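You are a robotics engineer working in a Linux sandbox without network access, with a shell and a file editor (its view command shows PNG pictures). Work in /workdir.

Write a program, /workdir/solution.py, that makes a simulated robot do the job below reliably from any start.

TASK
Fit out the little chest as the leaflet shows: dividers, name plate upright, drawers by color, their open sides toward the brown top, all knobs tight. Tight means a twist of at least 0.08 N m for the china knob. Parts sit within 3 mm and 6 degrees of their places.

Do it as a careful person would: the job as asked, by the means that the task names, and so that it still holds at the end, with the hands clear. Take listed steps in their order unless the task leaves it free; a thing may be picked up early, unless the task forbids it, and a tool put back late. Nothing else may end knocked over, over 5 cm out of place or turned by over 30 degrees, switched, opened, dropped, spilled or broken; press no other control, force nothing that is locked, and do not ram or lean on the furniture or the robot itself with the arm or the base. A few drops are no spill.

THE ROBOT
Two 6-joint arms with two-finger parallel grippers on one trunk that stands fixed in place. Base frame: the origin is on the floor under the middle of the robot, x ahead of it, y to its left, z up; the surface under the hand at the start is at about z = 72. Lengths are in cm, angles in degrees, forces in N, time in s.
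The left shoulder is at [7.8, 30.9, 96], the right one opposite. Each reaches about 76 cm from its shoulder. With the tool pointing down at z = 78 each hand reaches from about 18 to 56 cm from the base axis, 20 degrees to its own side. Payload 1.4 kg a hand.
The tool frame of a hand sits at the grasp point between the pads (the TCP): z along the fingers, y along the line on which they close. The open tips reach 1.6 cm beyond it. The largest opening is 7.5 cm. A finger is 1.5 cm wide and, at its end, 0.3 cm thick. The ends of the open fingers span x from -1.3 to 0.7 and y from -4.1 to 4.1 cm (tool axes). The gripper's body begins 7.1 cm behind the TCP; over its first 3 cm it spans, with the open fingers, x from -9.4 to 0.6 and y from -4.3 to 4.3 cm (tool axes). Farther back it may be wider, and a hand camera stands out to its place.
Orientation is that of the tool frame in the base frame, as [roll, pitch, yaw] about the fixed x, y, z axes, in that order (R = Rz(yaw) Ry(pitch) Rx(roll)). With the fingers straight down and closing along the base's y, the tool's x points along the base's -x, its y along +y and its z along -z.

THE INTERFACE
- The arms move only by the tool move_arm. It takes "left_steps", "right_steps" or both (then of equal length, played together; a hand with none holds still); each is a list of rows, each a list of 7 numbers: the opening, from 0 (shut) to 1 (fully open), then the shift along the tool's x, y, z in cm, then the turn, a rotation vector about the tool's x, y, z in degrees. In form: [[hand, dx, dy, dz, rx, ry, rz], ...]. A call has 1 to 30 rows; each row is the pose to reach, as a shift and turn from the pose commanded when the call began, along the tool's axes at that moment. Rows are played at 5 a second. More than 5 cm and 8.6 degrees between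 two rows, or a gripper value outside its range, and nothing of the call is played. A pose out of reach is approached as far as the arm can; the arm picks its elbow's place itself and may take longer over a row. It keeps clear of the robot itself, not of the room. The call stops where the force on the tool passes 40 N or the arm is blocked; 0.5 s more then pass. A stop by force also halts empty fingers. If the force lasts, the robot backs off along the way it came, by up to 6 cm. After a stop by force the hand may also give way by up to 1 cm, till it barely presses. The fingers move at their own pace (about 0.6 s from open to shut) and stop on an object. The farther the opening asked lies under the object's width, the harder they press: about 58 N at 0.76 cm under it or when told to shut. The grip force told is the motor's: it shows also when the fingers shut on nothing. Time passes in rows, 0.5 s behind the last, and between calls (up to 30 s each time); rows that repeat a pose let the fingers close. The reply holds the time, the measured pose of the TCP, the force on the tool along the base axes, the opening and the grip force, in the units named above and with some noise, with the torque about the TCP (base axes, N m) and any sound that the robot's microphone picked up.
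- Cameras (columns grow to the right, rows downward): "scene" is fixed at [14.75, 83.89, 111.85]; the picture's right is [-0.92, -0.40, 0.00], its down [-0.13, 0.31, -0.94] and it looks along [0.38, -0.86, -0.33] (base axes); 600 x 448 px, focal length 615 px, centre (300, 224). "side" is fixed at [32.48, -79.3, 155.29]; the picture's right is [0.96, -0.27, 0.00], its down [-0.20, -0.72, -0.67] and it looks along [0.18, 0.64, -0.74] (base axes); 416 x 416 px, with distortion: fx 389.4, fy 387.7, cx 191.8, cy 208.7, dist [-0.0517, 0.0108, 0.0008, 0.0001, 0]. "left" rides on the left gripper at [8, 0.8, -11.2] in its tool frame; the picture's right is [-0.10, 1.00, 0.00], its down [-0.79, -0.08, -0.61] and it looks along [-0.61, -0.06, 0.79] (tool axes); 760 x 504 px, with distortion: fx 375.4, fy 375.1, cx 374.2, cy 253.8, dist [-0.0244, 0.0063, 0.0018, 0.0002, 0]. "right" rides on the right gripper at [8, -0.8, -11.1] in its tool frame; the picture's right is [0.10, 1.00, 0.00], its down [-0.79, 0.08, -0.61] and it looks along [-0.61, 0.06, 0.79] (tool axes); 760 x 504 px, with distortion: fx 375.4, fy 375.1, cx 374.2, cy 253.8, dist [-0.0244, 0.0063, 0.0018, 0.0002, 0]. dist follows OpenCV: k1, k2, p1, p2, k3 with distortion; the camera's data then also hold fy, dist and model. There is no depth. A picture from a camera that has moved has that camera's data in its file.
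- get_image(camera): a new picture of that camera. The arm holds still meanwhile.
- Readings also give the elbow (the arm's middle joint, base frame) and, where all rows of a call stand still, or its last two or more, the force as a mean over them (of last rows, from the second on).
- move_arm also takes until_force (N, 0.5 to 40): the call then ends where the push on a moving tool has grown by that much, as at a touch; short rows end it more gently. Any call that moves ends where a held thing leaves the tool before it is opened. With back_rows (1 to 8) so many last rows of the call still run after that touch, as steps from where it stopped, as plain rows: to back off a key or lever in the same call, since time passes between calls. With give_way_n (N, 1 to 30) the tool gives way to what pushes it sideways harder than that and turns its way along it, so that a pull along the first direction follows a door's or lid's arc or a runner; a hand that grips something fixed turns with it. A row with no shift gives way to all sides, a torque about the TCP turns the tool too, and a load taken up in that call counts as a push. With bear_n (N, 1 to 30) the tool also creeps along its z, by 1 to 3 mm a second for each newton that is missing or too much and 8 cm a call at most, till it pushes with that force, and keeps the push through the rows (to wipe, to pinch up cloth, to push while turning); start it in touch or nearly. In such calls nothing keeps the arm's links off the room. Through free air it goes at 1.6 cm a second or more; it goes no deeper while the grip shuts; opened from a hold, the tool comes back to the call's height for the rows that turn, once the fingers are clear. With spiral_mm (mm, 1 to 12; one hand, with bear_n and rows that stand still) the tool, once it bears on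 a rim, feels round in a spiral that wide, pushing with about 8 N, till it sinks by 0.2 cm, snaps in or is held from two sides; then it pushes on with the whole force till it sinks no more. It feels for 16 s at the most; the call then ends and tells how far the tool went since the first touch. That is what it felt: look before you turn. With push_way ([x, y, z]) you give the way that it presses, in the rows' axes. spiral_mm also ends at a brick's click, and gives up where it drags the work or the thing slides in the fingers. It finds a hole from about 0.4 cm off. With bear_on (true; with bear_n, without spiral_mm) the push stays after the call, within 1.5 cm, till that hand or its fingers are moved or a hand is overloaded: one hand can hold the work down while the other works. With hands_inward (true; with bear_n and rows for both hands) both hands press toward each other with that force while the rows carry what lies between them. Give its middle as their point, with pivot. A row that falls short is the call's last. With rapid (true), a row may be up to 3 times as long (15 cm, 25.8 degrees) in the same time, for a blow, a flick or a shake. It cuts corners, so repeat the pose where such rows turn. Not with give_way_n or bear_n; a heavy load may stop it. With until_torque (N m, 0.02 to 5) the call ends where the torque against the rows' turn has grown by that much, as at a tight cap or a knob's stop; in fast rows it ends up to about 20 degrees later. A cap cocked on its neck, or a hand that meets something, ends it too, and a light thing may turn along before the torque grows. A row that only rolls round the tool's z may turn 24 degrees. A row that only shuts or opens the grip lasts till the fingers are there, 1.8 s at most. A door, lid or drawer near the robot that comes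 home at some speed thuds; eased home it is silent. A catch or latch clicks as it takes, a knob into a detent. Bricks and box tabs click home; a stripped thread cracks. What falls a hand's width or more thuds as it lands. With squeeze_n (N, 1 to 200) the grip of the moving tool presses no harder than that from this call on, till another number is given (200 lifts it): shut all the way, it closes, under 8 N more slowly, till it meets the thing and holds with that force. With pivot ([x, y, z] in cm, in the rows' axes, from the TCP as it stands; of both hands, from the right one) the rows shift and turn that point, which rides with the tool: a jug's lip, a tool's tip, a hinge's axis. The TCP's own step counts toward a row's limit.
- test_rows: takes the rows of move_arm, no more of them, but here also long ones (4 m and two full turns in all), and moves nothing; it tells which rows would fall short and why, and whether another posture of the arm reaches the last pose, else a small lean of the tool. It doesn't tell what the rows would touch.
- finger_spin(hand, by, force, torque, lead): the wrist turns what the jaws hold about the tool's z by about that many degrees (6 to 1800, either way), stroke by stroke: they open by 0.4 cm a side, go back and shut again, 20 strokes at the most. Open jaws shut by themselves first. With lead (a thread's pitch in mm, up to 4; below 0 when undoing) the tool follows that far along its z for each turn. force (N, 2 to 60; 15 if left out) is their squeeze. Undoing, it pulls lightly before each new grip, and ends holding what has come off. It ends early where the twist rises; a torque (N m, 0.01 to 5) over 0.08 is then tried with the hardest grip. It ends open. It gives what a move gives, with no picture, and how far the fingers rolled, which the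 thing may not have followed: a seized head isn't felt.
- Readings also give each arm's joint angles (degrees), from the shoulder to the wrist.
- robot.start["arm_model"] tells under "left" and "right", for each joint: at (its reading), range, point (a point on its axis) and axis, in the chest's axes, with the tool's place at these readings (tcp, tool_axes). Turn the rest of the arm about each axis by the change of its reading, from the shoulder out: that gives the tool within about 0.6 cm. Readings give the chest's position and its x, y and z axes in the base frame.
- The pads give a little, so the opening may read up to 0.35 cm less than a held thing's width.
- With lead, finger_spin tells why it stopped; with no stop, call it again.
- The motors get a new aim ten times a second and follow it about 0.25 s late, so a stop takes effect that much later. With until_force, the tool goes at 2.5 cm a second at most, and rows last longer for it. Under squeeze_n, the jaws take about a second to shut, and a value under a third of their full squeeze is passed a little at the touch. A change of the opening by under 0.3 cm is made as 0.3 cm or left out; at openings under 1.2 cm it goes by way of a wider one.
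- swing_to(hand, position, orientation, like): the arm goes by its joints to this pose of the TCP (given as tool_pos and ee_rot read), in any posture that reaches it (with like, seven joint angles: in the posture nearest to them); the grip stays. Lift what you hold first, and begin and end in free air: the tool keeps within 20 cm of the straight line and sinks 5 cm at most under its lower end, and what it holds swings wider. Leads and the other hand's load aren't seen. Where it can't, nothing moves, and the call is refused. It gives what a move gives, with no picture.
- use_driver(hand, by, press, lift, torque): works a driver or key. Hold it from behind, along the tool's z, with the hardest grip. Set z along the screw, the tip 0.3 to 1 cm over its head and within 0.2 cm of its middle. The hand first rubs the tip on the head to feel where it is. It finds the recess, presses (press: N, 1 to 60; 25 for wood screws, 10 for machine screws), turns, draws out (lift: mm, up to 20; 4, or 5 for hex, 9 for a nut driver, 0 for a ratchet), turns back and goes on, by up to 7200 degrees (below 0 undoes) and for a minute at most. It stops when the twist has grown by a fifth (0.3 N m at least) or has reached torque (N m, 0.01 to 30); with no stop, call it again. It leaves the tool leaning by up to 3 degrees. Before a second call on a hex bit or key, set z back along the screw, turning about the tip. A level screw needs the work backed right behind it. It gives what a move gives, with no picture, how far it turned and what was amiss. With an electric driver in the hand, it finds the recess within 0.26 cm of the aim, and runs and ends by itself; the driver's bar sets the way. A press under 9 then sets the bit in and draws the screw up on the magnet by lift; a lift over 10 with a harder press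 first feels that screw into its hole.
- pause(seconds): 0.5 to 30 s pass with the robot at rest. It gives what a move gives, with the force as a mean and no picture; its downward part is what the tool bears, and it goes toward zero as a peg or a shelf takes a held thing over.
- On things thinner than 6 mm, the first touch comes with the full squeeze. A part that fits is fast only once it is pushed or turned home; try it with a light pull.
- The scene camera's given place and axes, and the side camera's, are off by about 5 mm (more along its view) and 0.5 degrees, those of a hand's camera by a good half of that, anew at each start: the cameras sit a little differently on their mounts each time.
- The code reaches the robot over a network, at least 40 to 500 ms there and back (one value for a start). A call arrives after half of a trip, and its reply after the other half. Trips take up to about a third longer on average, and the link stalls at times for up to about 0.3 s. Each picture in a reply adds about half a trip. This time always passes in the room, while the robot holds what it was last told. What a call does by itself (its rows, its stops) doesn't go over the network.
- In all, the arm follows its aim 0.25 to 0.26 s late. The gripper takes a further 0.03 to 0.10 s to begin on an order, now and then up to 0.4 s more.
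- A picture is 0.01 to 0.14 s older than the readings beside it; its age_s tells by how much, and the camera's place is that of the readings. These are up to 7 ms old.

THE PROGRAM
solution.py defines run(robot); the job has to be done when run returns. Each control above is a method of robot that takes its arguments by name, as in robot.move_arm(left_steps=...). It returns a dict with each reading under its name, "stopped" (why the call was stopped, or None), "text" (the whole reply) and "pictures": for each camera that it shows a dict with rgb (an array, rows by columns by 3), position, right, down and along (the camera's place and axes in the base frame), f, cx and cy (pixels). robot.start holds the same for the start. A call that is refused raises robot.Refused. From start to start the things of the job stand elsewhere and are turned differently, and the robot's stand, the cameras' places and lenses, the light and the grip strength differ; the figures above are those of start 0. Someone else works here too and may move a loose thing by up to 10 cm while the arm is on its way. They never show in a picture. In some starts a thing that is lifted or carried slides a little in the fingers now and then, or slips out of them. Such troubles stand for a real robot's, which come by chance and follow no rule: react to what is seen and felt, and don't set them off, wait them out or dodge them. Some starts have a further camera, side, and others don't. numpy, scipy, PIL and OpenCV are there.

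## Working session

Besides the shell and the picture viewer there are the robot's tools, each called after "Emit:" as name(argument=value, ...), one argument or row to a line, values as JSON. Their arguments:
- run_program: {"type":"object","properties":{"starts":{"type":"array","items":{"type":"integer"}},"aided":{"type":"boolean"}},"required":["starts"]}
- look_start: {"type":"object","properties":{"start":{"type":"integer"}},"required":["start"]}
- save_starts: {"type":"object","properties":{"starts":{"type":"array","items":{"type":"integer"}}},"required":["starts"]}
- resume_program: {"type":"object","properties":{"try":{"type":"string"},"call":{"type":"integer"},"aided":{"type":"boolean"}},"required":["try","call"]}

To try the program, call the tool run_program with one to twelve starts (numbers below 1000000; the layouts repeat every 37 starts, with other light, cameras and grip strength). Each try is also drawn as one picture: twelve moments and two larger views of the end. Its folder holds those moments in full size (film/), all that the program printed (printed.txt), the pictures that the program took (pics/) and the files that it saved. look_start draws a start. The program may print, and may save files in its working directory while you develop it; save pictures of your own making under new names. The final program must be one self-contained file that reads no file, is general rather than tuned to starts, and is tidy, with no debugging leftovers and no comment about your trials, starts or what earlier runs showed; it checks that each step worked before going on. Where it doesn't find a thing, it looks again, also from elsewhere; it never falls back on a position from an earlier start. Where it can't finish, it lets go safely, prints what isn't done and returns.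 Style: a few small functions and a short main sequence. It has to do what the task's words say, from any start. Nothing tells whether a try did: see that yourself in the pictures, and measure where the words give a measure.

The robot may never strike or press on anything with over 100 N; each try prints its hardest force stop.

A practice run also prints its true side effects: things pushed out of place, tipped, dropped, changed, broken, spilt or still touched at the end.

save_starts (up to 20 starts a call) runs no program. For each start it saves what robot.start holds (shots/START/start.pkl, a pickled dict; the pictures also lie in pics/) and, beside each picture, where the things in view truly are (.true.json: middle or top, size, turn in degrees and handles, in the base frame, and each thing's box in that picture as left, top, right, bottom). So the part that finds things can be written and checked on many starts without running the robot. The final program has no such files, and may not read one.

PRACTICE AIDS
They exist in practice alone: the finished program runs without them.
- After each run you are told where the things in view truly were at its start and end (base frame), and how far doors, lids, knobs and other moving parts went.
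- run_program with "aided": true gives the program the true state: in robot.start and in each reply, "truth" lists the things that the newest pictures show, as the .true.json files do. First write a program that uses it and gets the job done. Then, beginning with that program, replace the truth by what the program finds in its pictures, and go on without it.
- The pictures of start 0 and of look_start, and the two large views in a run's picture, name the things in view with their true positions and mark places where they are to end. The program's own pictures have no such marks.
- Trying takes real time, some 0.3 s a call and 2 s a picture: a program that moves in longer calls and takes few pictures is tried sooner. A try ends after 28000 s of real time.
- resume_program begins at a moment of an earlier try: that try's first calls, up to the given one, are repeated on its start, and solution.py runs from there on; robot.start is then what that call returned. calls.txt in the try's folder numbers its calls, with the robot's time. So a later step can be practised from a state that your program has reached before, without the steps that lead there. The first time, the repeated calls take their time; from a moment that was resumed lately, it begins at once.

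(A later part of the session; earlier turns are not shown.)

```bash
cd /workdir && cat src/30_arm* src/40_shapes*
```

```text
# ---------------------------------------------------------------- an arm

FULL_GAP = 7.5
USUAL_ERRORS = np.r_[np.array([0, 0, -0.5, 0.5, 0, 0, 0.017, 0.031, 0.065]) * DEG, 0.3, 0, 0, 0, -1 * DEG]
ERROR_SPREAD = np.r_[np.array([0.6, 1.2, 1.3, 3.5, 1.5, 3, 0.02, 0.02, 0.03]) * DEG, 1.4, 0.6, 0.6, [0.5 * DEG] * 2]
WOBBLE = np.outer([(-1) ** (row // 2) * (2.2 - 0.22 * (row // 2)) for row in range(18)],
                  JOINT_FRICTION * [1, 1, -1, 1, 1, 1])


def true_joints(joints, errors):
    """The joints' true angles, given their readings and the arm's errors."""
    bent = joints + errors[:6]
    bent[..., 1:4] += joint_levers(joints) * errors[6:9]
    return bent


def stand_error(side, errors):
    return arm_base(side) @ from_twist([*errors[9:], 0]) @ invert(arm_base(side))


def true_pose(joints, side, errors):
    return stand_error(side, errors) @ forward(true_joints(joints, errors), side)


def read_pose(reply, name):
    pose = shift(*reply[name + "_tool_pos"])
    pose[:3, :3] = Rotation.from_euler("xyz", reply[name + "_ee_rot"], degrees=True).as_matrix()
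    return pose


def read_camera(picture):
    pose = shift(*picture["position"])
    pose[:3, :3] = Rotation.from_matrix(np.c_[picture["right"], picture["down"], picture["along"]]).as_matrix()
    return pose


class Arm:
    """One arm with its camera. All poses are true ones: the readings are corrected by `errors`, which
    holds the joints' offsets, their sag, and the shift and lean of the arm's base.
    `failed` lists the tool poses that have led to trouble."""

    def __init__(self, robot, name):
        self.robot, self.name = robot, name
        self.side = 1 if name == "left" else -1
        self.errors = USUAL_ERRORS
        self.opening = 1.0
        self.white = 0.0
        self.failed = []
        self.take_reply(robot.start)
        self.aim = self.joints
        self.read_mount = invert(read_pose(robot.start, name)) @ read_camera(robot.start["pictures"][name])
        self.mount = self.read_mount

    def take_reply(self, reply):
        self.reply = reply
        self.joints = backward(read_pose(reply, self.name), self.side)
        self.gap = reply[self.name + "_finger_gap"]

    @property
    def tool(self):
        return true_pose(self.joints, self.side, self.errors)

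    def solve(self, poses):
        """The readings at which the tool truly has these poses."""
        wanted = backward(invert(stand_error(self.side, self.errors)) @ poses, self.side)
        joints = wanted - self.errors[:6]
        return joints + wanted - true_joints(joints, self.errors)

    def room(self, poses):
        """How far the poses are from the joints' ends and from a stretched elbow."""
        return np.minimum(joint_room(self.solve(poses)), (backward(poses, self.side)[..., 2] - JOINT_LOW[2]) / 2)

    def rows(self, path):
        steps = to_twist(invert(forward(self.aim, self.side)) @ forward(path, self.side))
        return np.c_[np.full(len(path), self.opening), steps[:, :3], steps[:, 3:] / DEG].tolist()

    def send(self, path, **options):
        """Plays joint angles in one call, a row each, and tells why it was stopped, if it was."""
        try:
            self.take_reply(self.robot.move_arm(**{self.name + "_steps": self.rows(path)}, **options))
        except self.robot.Refused as refusal:
            return str(refusal)
        lost = norm((forward(path[-1], self.side) - forward(self.joints, self.side))[:3, 3]) > 4
        stopped = self.reply["stopped"] or ("the arm fell short" if lost else None)
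        self.aim = self.joints if stopped else path[-1]
        return stopped

    def play(self, path, **options):
        for part in np.array_split(path, len(path) // 23 + 1):
            stopped = self.send(part, **options)
            if stopped:
                self.failed.append(true_pose(path[-1], self.side, self.errors))
                raise Trouble(stopped)

    def reset_aim(self):
        """Rows count from the pose commanded last. This commands a known one."""
        pose = forward(self.joints, self.side)
        angles = Rotation.from_matrix(pose[:3, :3]).as_euler("xyz", degrees=True).tolist()
        with contextlib.suppress(self.robot.Refused):
            reply = self.robot.swing_to(hand=self.name, position=pose[:3, 3].tolist(), orientation=angles,
                                        like=self.reply[self.name + "_joint angles"])
            self.aim = self.joints
            self.take_reply(reply)

    def spaced(self, path, step, degrees=7):
        """Rows from the aim through the path, at most a step in cm and so many degrees apart."""
        path = np.vstack([self.aim, path])
        poses = forward(path, self.side)
        moves = to_twist(invert(poses[:-1]) @ poses[1:])
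        way = np.r_[0, np.cumsum(np.maximum(norm(moves[:, :3]) / step, norm(moves[:, 3:]) / (degrees * DEG)) + 1e-6)]
        marks = np.linspace(0, way[-1], int(way[-1]) + 2)[1:]
        return np.stack([np.interp(marks, way, column) for column in path.T], -1)

    def line(self, pose, step=2.0, wobble=False):
        """Moves straight to a pose, as far as that is in reach. A dying wobble frees the joints of their friction."""
        path = self.solve(blend(true_pose(self.aim, self.side, self.errors), pose, np.linspace(0, 1, 13)[1:]))
        path = np.vstack([self.aim, path[joint_room(path) > -1.5 * DEG]])
        if wobble:
            self.play(np.vstack([self.spaced(path, step), path[-1] + WOBBLE, path[-1]]))
            self.aim = (self.aim + self.joints) / 2
        else:
            self.play(self.spaced(path, step))

    def shake(self, poses):
        """Passes the poses with a tremble that keeps the joints from sticking. After a hard touch it goes on gently."""
        rows = np.arange(len(poses))[:, None]
        waves = np.clip(1.5 * np.sin(2 * np.pi * rows / [4, 6, 6, 6, 5, 4.5] + 0.4), -1, 1) * [1, 1, -1, 1, 1, 1]
        path = self.solve(poses) + 1.3 * JOINT_FRICTION * waves * np.minimum(rows[::-1] / 4, 1)
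        try:
            self.play(np.vstack([self.spaced(path[:1], 3.0), path[1:]]))
        except Trouble as trouble:
            if "force" not in str(trouble):
                raise
            self.line(poses[-1], step=0.2)

    def swing(self, pose):
        """Goes by the joints to a pose, no lower on the way than at the lower end and clear of the arm's base."""
        path = self.aim + np.outer(np.linspace(0, 1, 21), self.solve(pose) - self.aim)
        poses = forward(path, self.side)
        sunk = np.maximum(poses[[0, -1], 2, 3].min() - poses[:, 2, 3], 0)
        out = norm((place(poses, (10, 0, -12)) - arm_base(self.side)[:3, 3])[:, :2])
        near = np.maximum(min(12, out[0], out[-1]) - out, 0)
        moved = backward(shift(near * np.cos(path[:, 0]), near * np.sin(path[:, 0]), sunk) @ poses, self.side)
        self.play(self.spaced(np.where((joint_room(moved) > 0)[:, None], moved, path)[1:], 4.0))

    def set_gap(self, gap, rows=3, **options):
        self.opening = min(gap / FULL_GAP, 1.0)
        self.play(np.tile(self.aim, (rows, 1)), **options)

    def look(self, masked=True):
        picture = self.robot.get_image(camera=self.name)["pictures"][self.name]
        self.joints = backward(read_camera(picture) @ invert(self.read_mount), self.side)
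        view = View(picture, self.tool @ self.mount, self.white)
        view.arm, view.joints = self, self.joints
        if masked:
            view.mask_gripper(self.tool, self.gap)
        return view


# ---------------------------------------------------------------- the things' shapes

RIM = 5.2
FLOOR = 0.6
CELL_X, CELL_Y = 5.9, 5.1


def rectangle(x0, x1, y0, y1, z):
    return [(x0, y0, z), (x1, y0, z), (x1, y1, z), (x0, y1, z), (x0, y0, z)]


def circle(x, y, z, radius, corners=12):
    radius /= np.cos(np.pi / corners)
    return [(x + radius * np.cos(a), y + radius * np.sin(a), z) for a in np.linspace(0, 2 * np.pi, corners + 1)]


def chest_shape():
    """The chest lies on its back; the origin is under the middle of its cavity, y points to the brown top."""
    lines = [rectangle(-9.8, 9.8, -6.05, 8.25, RIM), rectangle(-10.4, 10.4, 8.3, 9.15, 5.8)]
    boxes = [[(-9.8, -7.65, 0), (9.8, 8.25, FLOOR)], [(-10.4, 8.3, 0), (10.4, 9.15, 5.8)],
             [(-9.8, -6.05, 0), (9.8, -5.15, RIM)], [(-9.8, 5.15, 0), (9.8, 8.25, RIM)]]
    for side in (-1, 1):
        boxes.append([(side * 8.9, -6.05, 0), (side * 9.8, 8.25, RIM)])
        lines += [[(side * 9.8, -6.05, 0), (side * 9.8, -6.05, RIM)], [(side * 10.4, 9.15, 0), (side * 10.4, 9.15, 5.8)]]
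        for a, b in ((-4.85, -0.31), (0.31, 4.85)):
            boxes.append([(side * 8.6, a, 0), (side * 9.8, b, RIM)])
            lines += [[(side * 8.6, a, z), (side * 8.6, b, z)] for z in (FLOOR, RIM)]
        for a, b in ((-8.6, -3.26), (-2.64, 2.64), (3.26, 8.6)):
            boxes.append([(a, side * 4.85, 0), (b, side * 5.85, RIM)])
            lines += [[(a, side * 4.85, z), (b, side * 4.85, z)] for z in (FLOOR, RIM)]
        grooves = [(side * 8.6, y) for y in (-0.31, 0.31)] + [(x, side * 4.85) for x in (-3.26, -2.64, 2.64, 3.26)]
        lines += [[(x, y, FLOOR), (x, y, RIM)] for x, y in grooves]
    return Shape(lines, boxes, step=0.3)


def divider_shape(half, notches, notches_up):
    """A divider stands on its origin's level and runs along x. The short edges across it count manifold,
    as they alone place it when it is seen edge-on."""
    edge, other = (4.4, 0) if notches_up else (0, 4.4)
    outline = [(-half, other), (-half, edge)]
    for x in notches:
        outline += [(x - 0.31, edge), (x - 0.31, 2.2), (x + 0.31, 2.2), (x + 0.31, edge)]
    outline += [(half, edge), (half, other), (-half, other)]
    lines = [[(x, y, z) for x, z in outline] for y in (-0.25, 0.25)]
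    lines += 5 * [[(x, -0.2, z), (x, 0.2, z)] for x, z in outline[:-1]]
    ends = np.array([x for x, z in outline if z == edge]).reshape(-1, 2)
    boxes = [[(-half, -0.25, 2.2), (half, 0.25, other)]] + [[(a, -0.25, edge), (b, 0.25, other)] for a, b in ends]
    return Shape(lines, boxes, step=0.2)


def plate_shape():
    """The plate's origin is under its middle, y points to the top of its word."""
    lines = [line for z in (0.02, 1.0) for side in (-1, 1)
             for line in ([(-2.5, side, z), (2.5, side, z)], [(2.7 * side, -0.8, z), (2.7 * side, 0.8, z)])]
    lines += [circle(x, 0, 1, 0.29, 8) for x in (-2.1, 2.1)]
    return Shape(lines, [[(-2.7, -1, 0), (2.7, 1, 1)]], step=0.15)


def drawer_shape(whole):
    """A drawer, or its front alone. It stands on its origin's level with its front up, y points to its open side."""
    lines = [line for z in (4.29, 5.17) for side in (-1, 1) for line in (
        [(-2.6, 2.42 * side, z), (2.6, 2.42 * side, z)], [(2.82 * side, -2.2, z), (2.82 * side, 2.2, z)])]
    if whole:
        lines += [rectangle(-2.56, 2.56, -2.2, 2.2, 0)]
        lines += [[(x, y, 0), (x, y, 4.25)] for x in (-2.56, 2.56) for y in (-2.2, 2.2)]
    boxes = [[(-2.82, -2.42, 4.29), (2.82, 2.42, 5.17)], [(-2.56, -2.2, 0), (2.56, 2.2, 4.3)],
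             [(-0.3, -0.3, 5), (0.3, 0.3, 6.2)]]
    return Shape(lines, boxes)


class KnobShape(Shape):
    """A knob stands on its origin. It is a turned body, so its outline depends on the eye."""
    RADII = np.array([0, 0.3, 0.8, 0.62, 0.62, 1.0, 1.15, 1.13, 0.8, 0])
    HEIGHTS = np.array([0, 0, 0, 0.5, 0.95, 1.15, 1.45, 1.93, 2.3, 2.4])

    def __init__(self):
        super().__init__([[(0, 0, 0), (0, 0, 2.8)]], [[(-1, -1, 1), (1, 1, 2.4)], [(-0.7, -0.7, 0), (0.7, 0.7, 1)]])
        way = np.arange(32) * np.pi / 16
        outward = np.c_[np.cos(way), np.sin(way), 0 * way]
        self.rings = self.RADII[:, None, None] * outward + self.HEIGHTS[:, None, None] * [0, 0, 1]
        self.points = self.rings[:, ::4].reshape(-1, 3)
        self.around = np.cross([0, 0, np.pi / 16], self.rings)
        self.upward = np.diff(self.rings, axis=0) / 2

    def edges(self, eye):
        facing = (np.cross(self.around[2], self.upward) * (eye - self.rings[1:])).sum(2) > 0
        on_ring = facing[:-1] != facing[1:]
        on_ring[:2] |= facing[0]
        on_ring[6] |= unit(eye)[2] > 0.65
        on_ring[2:4] = False
        on_band = (facing != np.roll(facing, 1, axis=1)) & (self.RADII[1:] * self.RADII[:-1] > 0)[:, None]
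        starts, pieces = self.rings[:-1][on_band], self.upward[on_band]
        points = np.vstack([self.rings[1:-1][on_ring], starts + 0.5 * pieces, starts + 1.5 * pieces])
        tangents = np.vstack([self.around[1:-1][on_ring], pieces, pieces])
        rises = (self.HEIGHTS[:, None] - points[:, 2]) / (eye[2] - points[:, 2] + 1e-9)
        crossings = points[:, :2] + rises[..., None] * (eye - points)[:, :2]
        hidden = ((rises > 1e-6) & (norm(crossings) < self.RADII[:, None] - 0.02)).any(0)
        return points[~hidden], tangents[~hidden]


def rail_shape(divider):
    """The rails on a board between which a divider stands at first."""
    half = divider.bounds[1, 0] - 1
    return Shape([rectangle(-half, half, -1.15, 1.15, 1.35)], [[(-half, -1.15, 0), (half, 1.15, 1.35)]])


def hidden_by(cover, shape):
    """The shape, with the cover standing round it."""
    both = copy.copy(shape)
    both.boxes = np.unique(np.vstack([shape.boxes, cover.boxes]), axis=0)
    return both


def filled(chest, seats):
    """The chest's shape with the parts in it, which are pairs of a seat and a shape. Knobs only hide edges."""
    whole = copy.copy(chest)
    for seat, shape in seats:
        whole.boxes = np.vstack([whole.boxes, np.sort(carry(seat, shape.boxes), axis=1)])
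        if shape is not KNOB:
            shown = FRONT if shape is DRAWER else shape
            whole.points = np.vstack([whole.points, carry(seat, shown.points[::2])])
            whole.tangents = np.vstack([whole.tangents, shown.tangents[::2] @ seat[:3, :3].T])
    return whole


CHEST = chest_shape()
LONG_DIVIDER = divider_shape(8.85, (-2.95, 2.95), True)
SHORT_DIVIDER = divider_shape(5.1, (0,), False)
PLATE = plate_shape()
DRAWER = drawer_shape(True)
FRONT = drawer_shape(False)
KNOB = KnobShape()
```

```bash
cd /workdir && cat src/45_parts* src/55_bench*
```

```text
# ---------------------------------------------------------------- the kinds of parts

@dataclass(eq=False)
class Grip:
    """The tool's pose in a part's axes, the width that it holds, and what it costs to carry and to fit a part so."""
    pose: np.ndarray
    width: float
    cost: float
    fitting_cost: float


@dataclass(eq=False)
class Kind:
    """What like parts share. Rests are the ways in which one may be found, stands those in which it may be set down,
    and twins the turns that change nothing for its use. The spot is where its paint shows."""
    name: str
    shape: Shape
    paint: tuple = ()
    spot: tuple = ()
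    rests: list = ()
    stands: list = ()
    twins: list = (np.eye(4),)
    grips: list = ()
    count: int = 1
    rails: Shape = None

    @property
    def resting(self):
        """The shape as it shows on the table."""
        return hidden_by(self.rails, self.shape) if self.rails else self.shape


@dataclass(eq=False)
class Part:
    """A thing on the table. Once it is fitted, its seat is its pose in the chest's axes.
    It is done when it has been found home or tight there. `tries` counts how often it has been chosen."""
    kind: Kind
    pose: np.ndarray
    seat: np.ndarray = None
    done: bool = False
    tries: int = 0

    @property
    def shape(self):
        return self.kind.resting if self.seat is None else self.kind.shape

    @property
    def middle(self):
        return place(self.pose, self.kind.shape.middle)


def tipped(axis, degrees, lift):
    return shift(z=lift) @ turn(axis, degrees * DEG)


def turned(poses, step, end=180):
    """The poses, each turned about the upright in steps of so many degrees."""
    return [turn("z", yaw * DEG) @ pose for pose in poses for yaw in range(0, end, step)]


def grips_at(point, width, yaws, slants, fitting=None):
    """Grips that have the middle of the pads at the point or, at some cost, just short of it. A slanted grip tilts
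    about the line on which the fingers close. `fitting` has the costs of the slants with which a part can be fitted."""
    return [Grip(pointing_down(*point, yaw * DEG, slant * DEG) @ shift(0.3, 0, -0.8 - short), width,
                 min(abs(slant) / 30, 1) + 5 * short, np.inf if short else (fitting or {}).get(slant, np.inf))
            for yaw in yaws for slant in slants for short in (0, 0.35)]


def divider_kind(name, shape, count):
    fitting = {0: 0, 11: 0.7, 22: 2, -20: 3}
    grips = grips_at((shape.bounds[0, 0] + 2.6, 0, 3.2), 0.5, [0], fitting, fitting)
    return Kind(name, shape, (-0.38, 0.18, 0.41), (0, 0, 3), turned([UPRIGHT], 5), turned([UPRIGHT], 20),
                turned([UPRIGHT], 180, 360), grips, count, rail_shape(shape))


def drawer_kind(color, paint):
    lying = [tipped("x", 87, 2.2), tipped("x", -87, 2.2), tipped("y", 87, 2.55), tipped("y", -87, 2.55)]
    rests = turned([UPRIGHT], 10) + turned([tipped("x", 16, 0), tipped("y", 16, 0)], 15, 360) + turned(lying[::2], 12, 360)
    slants, fitting = (0, 11, 22, -20, 45, -43, 70, -70, 90, -90, 110, -110), {0: 0, 11: 0.3, 22: 2}
    grips = grips_at((0, 0, 4.9), 4.9, (0, 180), slants, fitting) + grips_at((0, 0, 4.9), 5.7, (90, 270), slants, fitting)
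    grips += grips_at((0, 0, 1.5), 5.15, (90, 270), (80, -80, 115, -115)) + grips_at((0, 0, 0.3), 4.4, (0, 180), (90, -90))
    stands = turned([UPRIGHT], 30, 360) + turned(lying, 60, 360)
    return Kind(color + " drawer", DRAWER, paint, (0, 0, 5), rests, stands, grips=grips)


def plate_kind():
    rests = turned([UPRIGHT], 10) + turned([tipped("x", 18, 0), tipped("y", 14, 0)], 15, 360)
    slants = (0, 11, 25, -15)
    grips = grips_at((0, 0, 1), 2.0, (0, 180), slants) + grips_at((0, 0, 1), 5.4, (90, 270), slants, {0: 0, 11: 0.5})
    return Kind("name plate", PLATE, (-0.72, -0.02, -0.09), (0, 0, 1), rests, turned([UPRIGHT], 30, 360), grips=grips)


def knob_kind():
    """With a slant of 11 degrees the wrist stays above the knob as the hand turns it."""
    rests = [UPRIGHT, tipped("x", 180, 2.4)] + turned([tipped("y", 74, 0.7)], 20, 360)
    stands = rests[:2] + turned([tipped("y", 74, 0.75), tipped("y", 100, 1.5)], 40, 360)
    grips = (grips_at((0, 0, 1.75), 2.3, [0], (11, -15, 30, -33, 42, 58, -58, 74, -74, 90, -90), {11: 0})
             + grips_at((0, 0, 1.25), 2.3, [0], (140, -138, 148, -150, 164, -162, 180)))
    return Kind("knob", KNOB, (0.33, -0.03, -0.03), (0, 0, 1.8), rests, stands, turned([UPRIGHT], 20, 360), grips, 6)


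def chest_kind():
    walls = [((x, y, RIM - 1), (90, 270)) for x in (-9.2, 9.2) for y in (-2.5, 2.5)]
    walls += [((x, -5.45, RIM - 1), (0, 180)) for x in (-5.9, 0, 5.9)]
    grips = [grip for point, yaws in walls for grip in grips_at(point, 1.2, yaws, (0, 15), {0: 0, 15: 0})]
    return Kind("chest", CHEST, grips=grips)


UPRIGHT = np.eye(4)
DRAWER_PAINTS = {"red": (-0.72, 0.78, 0.41), "yellow": (-0.36, 0.2, 0.87), "green": (-0.26, -0.12, 0.1),
                 "pink": (0.0, 0.2, 0.07), "teal": (-0.6, -0.47, -0.36), "grey": (-0.62, -0.02, -0.12)}
DRAWERS = [drawer_kind(color, paint) for color, paint in DRAWER_PAINTS.items()]
LONG = divider_kind("long divider", LONG_DIVIDER, 1)
SHORT = divider_kind("short divider", SHORT_DIVIDER, 2)
NAME_PLATE, KNOBS, FRAME = plate_kind(), knob_kind(), chest_kind()
KINDS = [*DRAWERS, LONG, SHORT, NAME_PLATE, KNOBS]


# ---------------------------------------------------------------- what stands on the table

BOARD_HALF = np.array([14, 11])


def off_board(board, points):
    """How far outside a board the points lie."""
    return (abs((points[..., :2] - board[:2, 3]) @ board[:2, :2]) - BOARD_HALF).max(-1)


class Bench:
    """The arms, and all that is known to be on the table."""

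    def __init__(self, arms, chest, boards):
        self.arms, self.boards = arms, boards
        self.chest = Part(FRAME, chest)
        self.parts = [self.chest]
        self.hold = None
        self.chance = np.random.default_rng(0)
        corners = np.array(rectangle(-BOARD_HALF[0], BOARD_HALF[0], -BOARD_HALF[1], BOARD_HALF[1], 0))
        self.outline = ConvexHull(carry(np.array(boards), corners).reshape(-1, 3)[:, :2]).equations

    def known(self, kind):
        return [part for part in self.parts if part.kind is kind]

    def loose(self, kind):
        return [part for part in self.known(kind) if part.seat is None]

    def fitted(self):
        return [part for part in self.parts if part.seat is not None]

    def move_chest(self, pose):
        self.chest.pose = pose
        for part in self.fitted():
            part.pose = pose @ part.seat

    def covers(self, *but):
        return [(part.pose, part.shape.boxes) for part in self.parts if part not in but]

    def off_boards(self, points):
        return np.min([off_board(board, points) for board in self.boards], 0)

    def level(self, points):
        return np.where(self.off_boards(points) < 0, BOARD, TABLE)

    def beyond(self, points):
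        """How far the points lie outside the ground that the two boards span."""
        return (points[..., :2] @ self.outline[:, :2].T + self.outline[:, 2]).max(-1)

    def clearance(self, points, *but):
        """How far the points are from the things on the table, up to 3 cm."""
        room = np.full(points.shape[:-1], 3.0)
        for part in self.parts:
            if part not in but:
                near = outside(part.middle + np.outer([-1, 1], [part.shape.radius + 3] * 3), points) < 0
                local = carry(invert(part.pose), points[near])
                room[near] = np.minimum(room[near], outside(part.shape.bounds, local))
        return room
```

```bash
cd /workdir && cat src/60_find* src/70_plan*
```

```text
# ---------------------------------------------------------------- finding things

STEP = 0.5
MAP_X, MAP_Y = np.meshgrid(np.arange(5, 85, STEP), np.arange(-70, 80, STEP), indexing="ij")
BOARD_PAINT = (0.1, 0.09, 0.25)
CLEAR, DOUBTFUL = 0.68, 0.5


def mosaics(views, paint, heights):
    """Maps of how like the paint the views show each place, at each of the heights."""
    points = np.stack(np.broadcast_arrays(MAP_X, MAP_Y, np.reshape(heights, (-1, 1, 1))), -1).astype(np.float32)
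    sums = np.zeros(points.shape[:-1] + (2,), np.float32)
    for view in views:
        nearness = (1 + np.square(points - view.eye).sum(-1, keepdims=True) / 30 ** 2) ** -3
        sums += nearness * view.sample(np.dstack([view.likeness(paint), view.free]), view.project(points))
    return sums[..., 0] / (sums[..., 1] + 0.005)


def find_boards(views):
    """The poses of the two boards on which the parts were laid out."""
    wood = np.minimum(2 * mosaics(views, BOARD_PAINT, BOARD)[0], 1)
    around = np.stack(np.meshgrid(*[np.arange(-22, 22.1, STEP)] * 2, indexing="ij"), -1)
    yaws = np.arange(180) * DEG
    outlines = (off_board(turn("z", yaw), around) for yaw in yaws)
    scores = np.array([cv2.filter2D(wood, -1, -np.sin(out.clip(-3, 3) * np.pi / 3)) for out in outlines])
    boards = []
    for _ in range(2):
        way, *cell = np.unravel_index(scores.argmax(), scores.shape)
        boards.append(standing(MAP_X[*cell], MAP_Y[*cell], TABLE, yaws[way]))
        scores[:, np.hypot(MAP_X - MAP_X[*cell], MAP_Y - MAP_Y[*cell]) < 22] = 0
    return boards


def paint_spots(bench, kind, views):
    """Points at which the views agree in showing the kind's paint, the clearest first."""
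    heights = TABLE + np.array([1.5, 2.7, 4.2, 5.7])
    maps = np.array([cv2.GaussianBlur(one, (0, 0), min(kind.shape.radius, 4) * 0.3 / STEP)
                     for one in mosaics(views, kind.paint, heights)])
    best = maps.max(0)
    best -= cv2.blur(best, (int(4 * kind.shape.radius / STEP),) * 2)
    best *= np.clip((14 - bench.beyond(np.dstack([MAP_X, MAP_Y]))) / 10, 0, 1)
    peaks = (best == cv2.dilate(best, np.ones((5, 5)))) & (best > 0.02)
    return np.c_[MAP_X[peaks], MAP_Y[peaks], heights[maps.argmax(0)[peaks]]][np.argsort(-best[peaks])]


def best_views(views, point, radius, covers, count=4):
    """The views that show most of what lies around the point, and from nearest."""
    around = point + min(radius, 4) * np.array(circle(0, 0, 0, 1, 8) + [(0, 0, 0)] * 4)
    merits = np.array([(view.shows(around, covers).mean() - 0.5) / norm(view.eye - point) ** 2 for view in views])
    return [views[index] for index in np.argsort(-merits)[:count] if merits[index] > 0]


def fit_upright(shape, pose, view, spread, covers, **options):
    """A fit whose spread is given in the room's axes: sideways, in height, in lean and in turn."""
    spread = np.array(spread)[[0, 0, 1, 2, 2, 3]] * [1, 1, 1, DEG, DEG, DEG]
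    return fit_shape(shape, pose, view, spread, covers=covers, axes=shift(*place(pose, shape.middle)), **options)


def merge_fits(shape, fits, views, prior):
    """One pose from a fit in each view: the mean turn, where the lines of sight meet."""
    weights = np.array([max(fit.quality - 0.5, 0.01) ** 2 for fit in fits])
    middles = [place(fit.pose, shape.middle) for fit in fits]
    sights = [unit(middle - view.eye) for middle, view in zip(middles, views)]
    across = [weight * (np.eye(3) - 0.98 * np.outer(sight, sight)) for weight, sight in zip(weights, sights)]
    pull = np.diag([0, 0, 0.03 * weights.sum()])
    middle = np.linalg.solve(sum(across) + pull, sum(map(np.dot, across, middles)) + pull @ place(prior, shape.middle))
    pose = shift(*middle)
    pose[:3, :3] = Rotation.from_matrix([fit.pose[:3, :3] for fit in fits]).mean(weights).as_matrix()
    return pose @ shift(*-shape.middle)


def paint_match(kind, pose, views, covers):
    """How well the views show the kind's paint on the first box of its shape, from 0 to 1."""
    low, high = kind.shape.boxes[0]
    cube = np.c_[*grid(*[np.linspace(0, 1, 2 + round(size / 0.5)) for size in high - low])]
    skin = carry(pose, low + (high - low) * cube[(cube % 1 == 0).sum(1) == 1])
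    tones = np.vstack([view.tones_at(skin)[view.shows(skin, [*covers, (pose, kind.shape.boxes)])] for view in views])
    return np.exp(-(norm((np.median(tones, 0) - kind.paint) / PAINT_SPREAD) / 5.5) ** 4) if len(tones) else 0.0


def fit_in_views(kind, pose, views, covers):
    """Fits a part to all the views at once. Wrong paint lowers the quality."""
    shape = kind.resting
    for spread in ((0.7, 0.4, 6, 6), (0.4, 0.3, 4, 4)):
        pose = merge_fits(shape, [fit_upright(shape, pose, view, spread, covers) for view in views], views, pose)
    fits = [fit_upright(shape, pose, view, (0.2, 0.15, 1.5, 1.5), covers, reaches=(4, 3, 2)) for view in views]
    counts = np.array([fit.count for fit in fits]) + 1e-6
    quality = np.average([fit.quality for fit in fits], weights=counts) * paint_match(kind, pose, views, covers)
    return Fit(pose, quality * min(counts.sum() / 30 / shape.radius, 1), counts.sum(), sum(fit.strain for fit in fits))


def recognize(bench, kind, spot, views, guesses=()):
    """The best fit of the kind near a spot, in whichever way it rests there."""
    covers, shape = bench.covers(), kind.resting
    poses = [shift(*spot[:2] - place(rest, kind.spot)[:2], bench.level(spot)) @ rest for rest in kind.rests]
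    firsts = list(guesses)
    for view in views[:2]:
        scans = sorted((scan(shape, pose, view, shape.radius * 0.7, covers) for pose in poses), key=lambda one: -one[0])
        fits = [fit_upright(shape, pose, view, (1, 0.4, 8, 8), covers) for _, pose in scans[:8]]
        firsts += [fit.pose for fit in sorted(fits, key=lambda fit: -fit.evidence)[:3]]
    fits = [fit_in_views(kind, pose, views, covers) for pose in firsts]
    leans = lean_of(np.array(kind.rests))
    fits = [fit for fit in fits if vacant(bench, place(fit.pose, shape.middle))
            and abs(lean_of(fit.pose) - leans).min() < 14 * DEG]
    return max(fits, key=lambda fit: fit.evidence, default=Fit(poses[0], 0.0, 0))


def vacant(bench, point):
    """Whether no known thing stands at the point."""
    return bench.clearance(np.array([[*point[:2], bench.level(point) + 1.5]]))[0] > 0.1


def find_parts(bench, kind, views):
    """Adds the missing parts of a kind to the bench, as far as the views show them."""
    doubtful = []
    for spot in paint_spots(bench, kind, views)[:30]:
        while len(bench.known(kind)) < kind.count and vacant(bench, spot):
            fit = recognize(bench, kind, spot, best_views(views, spot, kind.shape.radius, bench.covers()))
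            if fit.quality < CLEAR + 0.05:
                doubtful += [fit] if fit.quality > DOUBTFUL else []
                break
            bench.parts.append(Part(kind, fit.pose))
    for fit in sorted(doubtful, key=lambda fit: -fit.evidence):
        if len(bench.known(kind)) < kind.count and vacant(bench, place(fit.pose, kind.shape.middle)):
            bench.parts.append(Part(kind, fit.pose))


def open_side_vote(view, pose, covers):
    """Above 0 if the view shows that a drawer is open toward its y. The inside is darker than the walls' edges,
    and its shade changes from top to bottom, as the grain of the closed side doesn't."""
    eye = place(invert(pose), view.eye)
    side = np.sign(eye[1])
    facing = side * unit(eye - [0, 2.2 * side, 2.5])[1]
    face = carry(pose, np.c_[*grid(np.arange(-23, 24) * 0.1, [2.2 * side], np.arange(38) * 0.1)])
    seen = view.shows(face, [*covers, (pose, DRAWER.boxes)])
    tones = np.ma.array(view.tones_at(face)[:, 0], mask=~seen).reshape(47, 38)
    inside = tones[5:-5, 8:]
    steps = np.ma.hstack([tones[0, 8:] - inside[0], tones[-1, 8:] - inside[-1], tones[5:-5, 2] - inside[:, 0]])
    if steps.count() < 30:
        return 0.0
    hollow = steps.mean() + (inside.T - inside.mean(1)).std()
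    return side * np.clip((hollow - 0.22) / 0.06, -2, 2) * seen.mean() * np.clip((facing - 0.2) / 0.25, 0, 1)


@cache
def word_pattern():
    drawn = cv2.putText(np.zeros((60, 260), np.uint8), "COLORS", (10, 45), cv2.FONT_HERSHEY_TRIPLEX, 1.5, 255, 3)
    x, y, width, height = cv2.boundingRect(drawn)
    word = np.float32(drawn[y - 8:y + height + 8, x:x + width])
    word = cv2.GaussianBlur(cv2.resize(word, (64, 16), interpolation=cv2.INTER_AREA), (0, 0), 0.8)
    return word - word.mean(1, keepdims=True)


def word_vote(view, pose, covers):
    """Above 0 if the view shows that the plate's word stands upright toward its y."""
    y, x = grid(np.arange(11.5, -12, -1) * 0.05, np.arange(-37.5, 38) * 0.05)
    points = carry(pose, np.c_[x, y, np.ones_like(x)])
    seen = view.tones_at(points)[:, 0].reshape(24, 76)
    seen = seen - seen.mean(1, keepdims=True)
    upright, reverse = (cv2.matchTemplate(one.copy(), word_pattern(), cv2.TM_CCOEFF_NORMED).max()
                        for one in (seen, seen[::-1, ::-1]))
    return 5 * (upright - reverse) * view.shows(points, covers).mean()


def direction_vote(kind, pose, views, covers):
    """Above 0 if the part has this pose, below 0 if it is turned round. Some kinds are the same both ways."""
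    vote = {DRAWER: open_side_vote, PLATE: word_vote}.get(kind.shape)
    if vote is None:
        return np.inf
    return sum(vote(view, fit_upright(kind.shape, pose, view, (0.3, 0.2, 2, 2), covers).pose, covers) for view in views)


# ---------------------------------------------------------------- planning

MARGIN = 0.9
REGRASP_COST = 6
PADS = shift(-0.3, 0, 0.8)
LEANS = np.array([0, -8, 8, -15, 15, -22, 22, -27, 27])
ROBOT_BODY = np.array([[-50, -44, 0], [16.5, 44, 87.5]])
HAND_BODY = Shape([rectangle(-9.4, 0.6, -6.3, 6.3, -7.1), rectangle(-9.4, 0.6, -6.3, 6.3, -12),
                   rectangle(5, 10.5, -2.5, 2.5, -10), rectangle(5, 10.5, -2.5, 2.5, -13.5),
                   [(0.6, -4, -6), (0.6, 4, -6)], circle(-4.4, 0, -18, 3.3, 6)], step=2.0).points
FINGER_ROOTS = [[FINGER_OUTSIDE[-1], (0.6, 2.8, -7.1)], [FINGER_INSIDE[-1], (-8.6, 0.3, -7.1)]]
HAND_CORNERS = np.vstack([np.c_[*grid([-9.4, 0.6], [-6.3, 6.3], [-7.1, -12])],
                          np.c_[*grid([5, 9.5], [-2.5, 2.5], [-10, -13.5])], [0, 0, 1.6]])


@dataclass
class Move:
    """The arm takes the part, which has the pose `part`, with the tool at `tool`, and brings it to `goal`."""
    arm: Arm
    grip: Grip
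    part: np.ndarray
    tool: np.ndarray
    goal: np.ndarray
    final: bool


def hand_points(gap):
    gap = min(gap, FULL_GAP)
    roots = Shape([on_finger(line, side, gap) for line in FINGER_ROOTS for side in (-1, 1)], step=1.3)
    return np.vstack([finger_shape(gap, 0.6).points, roots.points, HAND_BODY])


def reach_costs(arm, tools, lift):
    """How awkward tool poses are: by the joints' ends, by the robot's own body, and by trouble that they led to."""
    room = np.min([arm.room(poses) for poses in (tools, shift(z=lift) @ tools, tools @ shift(z=-6))], 0)
    costs = penalty(room / DEG, 1, 12)
    fine = np.isfinite(costs)
    points = carry(forward(arm.solve(tools[fine]), arm.side), HAND_CORNERS)
    off_base = np.maximum(np.hypot(points[..., 0] - 6, abs(points[..., 1]) - 30) - 8.5, points[..., 2] - 99.5)
    costs[fine] += 1.5 * penalty(np.minimum(outside(ROBOT_BODY, points), off_base).min(-1), -0.4, 3)
    for pose in arm.failed:
        costs += 4 * (abs(tools - pose) < [0.4, 0.4, 0.4, 7]).all((1, 2))
    return costs


def crowding_costs(bench, tools, gap, *but):
    """How near the hand comes to the things on the table, to the table itself, and to what may stand beyond."""
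    hand = hand_points(gap)
    points = carry(tools, hand)
    over_ground = points[..., 2] - bench.level(points) - 0.07 * (1.6 - hand[:, 2])
    beyond = np.where(points[..., 0] > 25, bench.beyond(points), 0)
    return (2 * penalty(bench.clearance(points, *but).min(-1), -0.1, 1.2) + penalty(over_ground.min(-1), -0.1, 0.25)
            + np.maximum(beyond.max(-1) - 8, 0) / 2)


def table_costs(bench, arm, tools, grip, part):
    """The costs of tool poses that take the part from the table or set it down there."""
    costs = reach_costs(arm, tools, 2.5)
    fine = np.isfinite(costs)
    costs[fine] += crowding_costs(bench, tools[fine], grip.width + 2 * MARGIN, part)
    return costs


def hold_costs(bench, part, poses, leans=LEANS[:1], fitting=False):
    """The costs of holding the part at the poses, by pose, arm, grip, twin and lean of the tool.
    Where it is being fitted, few grips will do but nothing is in their way."""
    kind, costs = part.kind, []
    for arm, grip in itertools.product(bench.arms, kind.grips):
        tools = poses[:, None, None] @ np.array(kind.twins)[:, None] @ leaning(grip, leans)
        usable = (tools[..., 2, 2] < -0.5) & (abs(tools[..., 2, 1]) < 0.6)
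        cost = np.full(usable.shape, np.inf)
        if fitting and grip.fitting_cost < np.inf:
            cost[usable] = reach_costs(arm, tools[usable], 6) + grip.fitting_cost
        if not fitting and usable.any():
            cost[usable] = table_costs(bench, arm, tools[usable], grip, part)
        costs.append(cost + (leans / 9) ** 2)
    return np.stack(costs, 1).reshape(len(poses), len(bench.arms), len(kind.grips), len(kind.twins), len(leans))


def leaning(grip, leans):
    """The grip with the tool leaning sideways, which lets it reach farther."""
    return grip.pose @ PADS @ turn("x", leans * DEG) @ invert(PADS)


def fitting_costs(bench, part, seats):
    """The costs of fitting the part at the seats, by seat, arm, grip and twin."""
    costs = hold_costs(bench, part, seats, fitting=True)[..., 0]
    if part.kind is KNOBS:
        away = np.stack([norm(seats[:, :2, 3] - arm_base(arm.side)[:2, 3]) for arm in bench.arms], 1)
        screwing = penalty(np.minimum(51.5 - away, away - 20), 0, 4) + penalty(seats[:, :1, 3], 26, 29)
        costs += screwing[..., None, None]
    return costs


def taking_costs(bench, part):
    """The costs of taking the part where it is, by arm, grip, twin and lean: to set it down, and to fit it.
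    Only a divider lines up with leaning pads, so that it can be fitted so."""
    leans = LEANS if part.kind.rails or part.kind.shape is DRAWER else LEANS[:5]
    costs = hold_costs(bench, part, part.pose[None], leans)[0] + [[[grip.cost]] for grip in part.kind.grips]
    return costs, costs if part.kind.rails else costs[..., :1]


def free_stands(bench, part, avoid):
    """Poses in which the part can be set down on free and even ground, clear of the chest at the poses to avoid."""
    spots = shift(*grid(np.arange(26, 58, 3.5), np.arange(-46, 50, 3.5)))
    spots[:, 2, 3] = bench.level(spots[:, :3, 3])
    spots = spots[(bench.beyond(spots[:, :3, 3]) < 1) & (bench.clearance(spots[:, :3, 3] + [0, 0, 1], part) > 2.9)]
    for chest in avoid:
        spots = spots[outside(CHEST.bounds, carry(invert(chest), spots[:, :3, 3])) > part.kind.shape.radius + 4]
    stands = (spots[:, None] @ np.array(part.kind.stands)).reshape(-1, 4, 4)
    points = carry(stands, np.vstack([part.kind.shape.corners, part.kind.shape.points[::10]]))
    off = bench.off_boards(points)
    even = (off.min(-1) > 1.5) | (off.max(-1) < -1.5)
    return stands[even & (bench.clearance(points, part).min(-1) > 2) & (bench.beyond(points).max(-1) < 3)]


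def stand_costs(bench, part, stands, fitting):
    """The costs of setting the part down at the stands, by stand, arm, grip and twin, with all moves after that."""
    holding = hold_costs(bench, part, stands)[..., 0]
    hold = holding.min(3)
    again = hold + [grip.cost for grip in part.kind.grips] + REGRASP_COST * (5 if part.kind.rails else 1)
    onward = fitting.min(2)
    for _ in range(3):
        rest = (again + onward).min((1, 2), initial=np.inf) + norm(stands[:, :3, 3] - bench.chest.middle) / 30
        onward = np.minimum(onward, (hold + rest[:, None, None]).min(0, initial=np.inf))
    return holding + np.minimum(rest, 80)[:, None, None, None]


def plan_move(bench, part, goal, avoid=()):
    """The part's next move: to its goal if one hand can take it there, else to a stand from where that is easier.
    With poses of the chest to avoid, it is only to be moved aside."""
    kind, goals = part.kind, goal[None]
    to_stand, to_fit = taking_costs(bench, part)
    fitting = fitting_costs(bench, part, goals)
    totals = fitting + to_fit.min((2, 3))[..., None] + (np.inf if len(avoid) else 0)
    if totals.min() > REGRASP_COST:
        stands = free_stands(bench, part, avoid)
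        by_stands = stand_costs(bench, part, stands, fitting[0]) + to_stand.min((2, 3))[..., None]
        goals, totals = np.vstack([goals, stands]), np.vstack([totals, by_stands])
    if totals.min() > (120 if len(avoid) else 80):
        raise Trouble("no hand can take it there")
    goal, arm, grip, goal_twin = np.unravel_index(totals.argmin(), totals.shape)
    taking = (to_stand if goal else to_fit)[arm, grip]
    twin, lean = np.unravel_index(taking.argmin(), taking.shape)
    pose = part.pose @ kind.twins[twin]
    return Move(bench.arms[arm], kind.grips[grip], pose, pose @ leaning(kind.grips[grip], LEANS[lean]),
                goals[goal] @ kind.twins[goal_twin], goal == 0)


def working_costs(bench, chests, jobs):
    """How hard the jobs, pairs of a kind and a seat, are with the chest at each of the poses."""
    costs = np.zeros(len(chests))
    for kind, same_jobs in itertools.groupby(jobs, lambda job: job[0]):
        parts = bench.loose(kind) or [Part(kind, UPRIGHT)]
        direct = np.max([taking_costs(bench, part)[1].min((2, 3)) for part in parts[:2]], 0)
        taking = np.minimum(direct - min(direct.min(), 20), REGRASP_COST * (8 if kind.rails else 0.3))
        for _, seat in same_jobs:
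            fine = np.isfinite(costs)
            costs[fine] += (fitting_costs(bench, parts[0], chests[fine] @ seat).min(3) + taking).min((1, 2))
    return costs


def in_the_way(bench, ways):
    """For ways of the chest, each a row of poses: which of the loose parts stand in it."""
    blocking = {}
    for part in bench.parts:
        if part.kind in KINDS and part.seat is None:
            room = outside(CHEST.bounds, carry(invert(ways), carry(part.pose, part.shape.corners))).min(-1)
            blocking[part] = room.min(1) < np.minimum(room[:, 0] - 0.2, 1.0)
    return blocking


def plan_drag(bench, jobs, tried):
    """The move that drags the chest to where the jobs are easiest, or None if it may stay.
    A part in the way costs the more, the oftener moving it aside has been tried."""
    chest = bench.chest
    staying = working_costs(bench, chest.pose[None], jobs)[0]
    if staying < 10:
        return None
    x, y, yaw = grid(np.arange(-18, 7, 2), np.arange(-14, 15, 2), np.arange(-75, 76, 15) * DEG)
    parts = np.linspace(0, 1, 7)
    ways = shift(np.outer(x, parts), np.outer(y, parts)) @ chest.pose @ turn("z", np.outer(yaw, parts))
    rim = carry(ways, Shape([rectangle(-10.4, 10.4, -7.2, 9.15, 1)], step=2).points)
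    room = np.minimum(bench.off_boards(rim), np.where(rim[..., 0] < chest.pose[0, 3], 8.7, 3) - bench.beyond(rim))
    free = (room >= np.minimum(room[:, :1] - 0.2, 1.2)).all((1, 2))
    goals, effort = ways[free, -1], np.hypot(x, y)[free] / 4 + abs(yaw[free]) / (15 * DEG)
    work = working_costs(bench, goals, jobs)
    clearing = sum(blocks * (100 if part.kind.rails else 5 * 4 ** tried.count(part))
                   for part, blocks in in_the_way(bench, ways[free]).items())
    holding = hold_costs(bench, chest, chest.pose[None]) + hold_costs(bench, chest, goals, fitting=True)
    totals = holding[..., 0, 0] + [grip.cost for grip in FRAME.grips] + (work + effort + clearing)[:, None, None]
    if staying <= totals.min() + 4:
        return None
    goal, arm, grip = np.unravel_index(totals.argmin(), totals.shape)
    return Move(bench.arms[arm], FRAME.grips[grip], chest.pose, chest.pose @ FRAME.grips[grip].pose, goals[goal], False)
```

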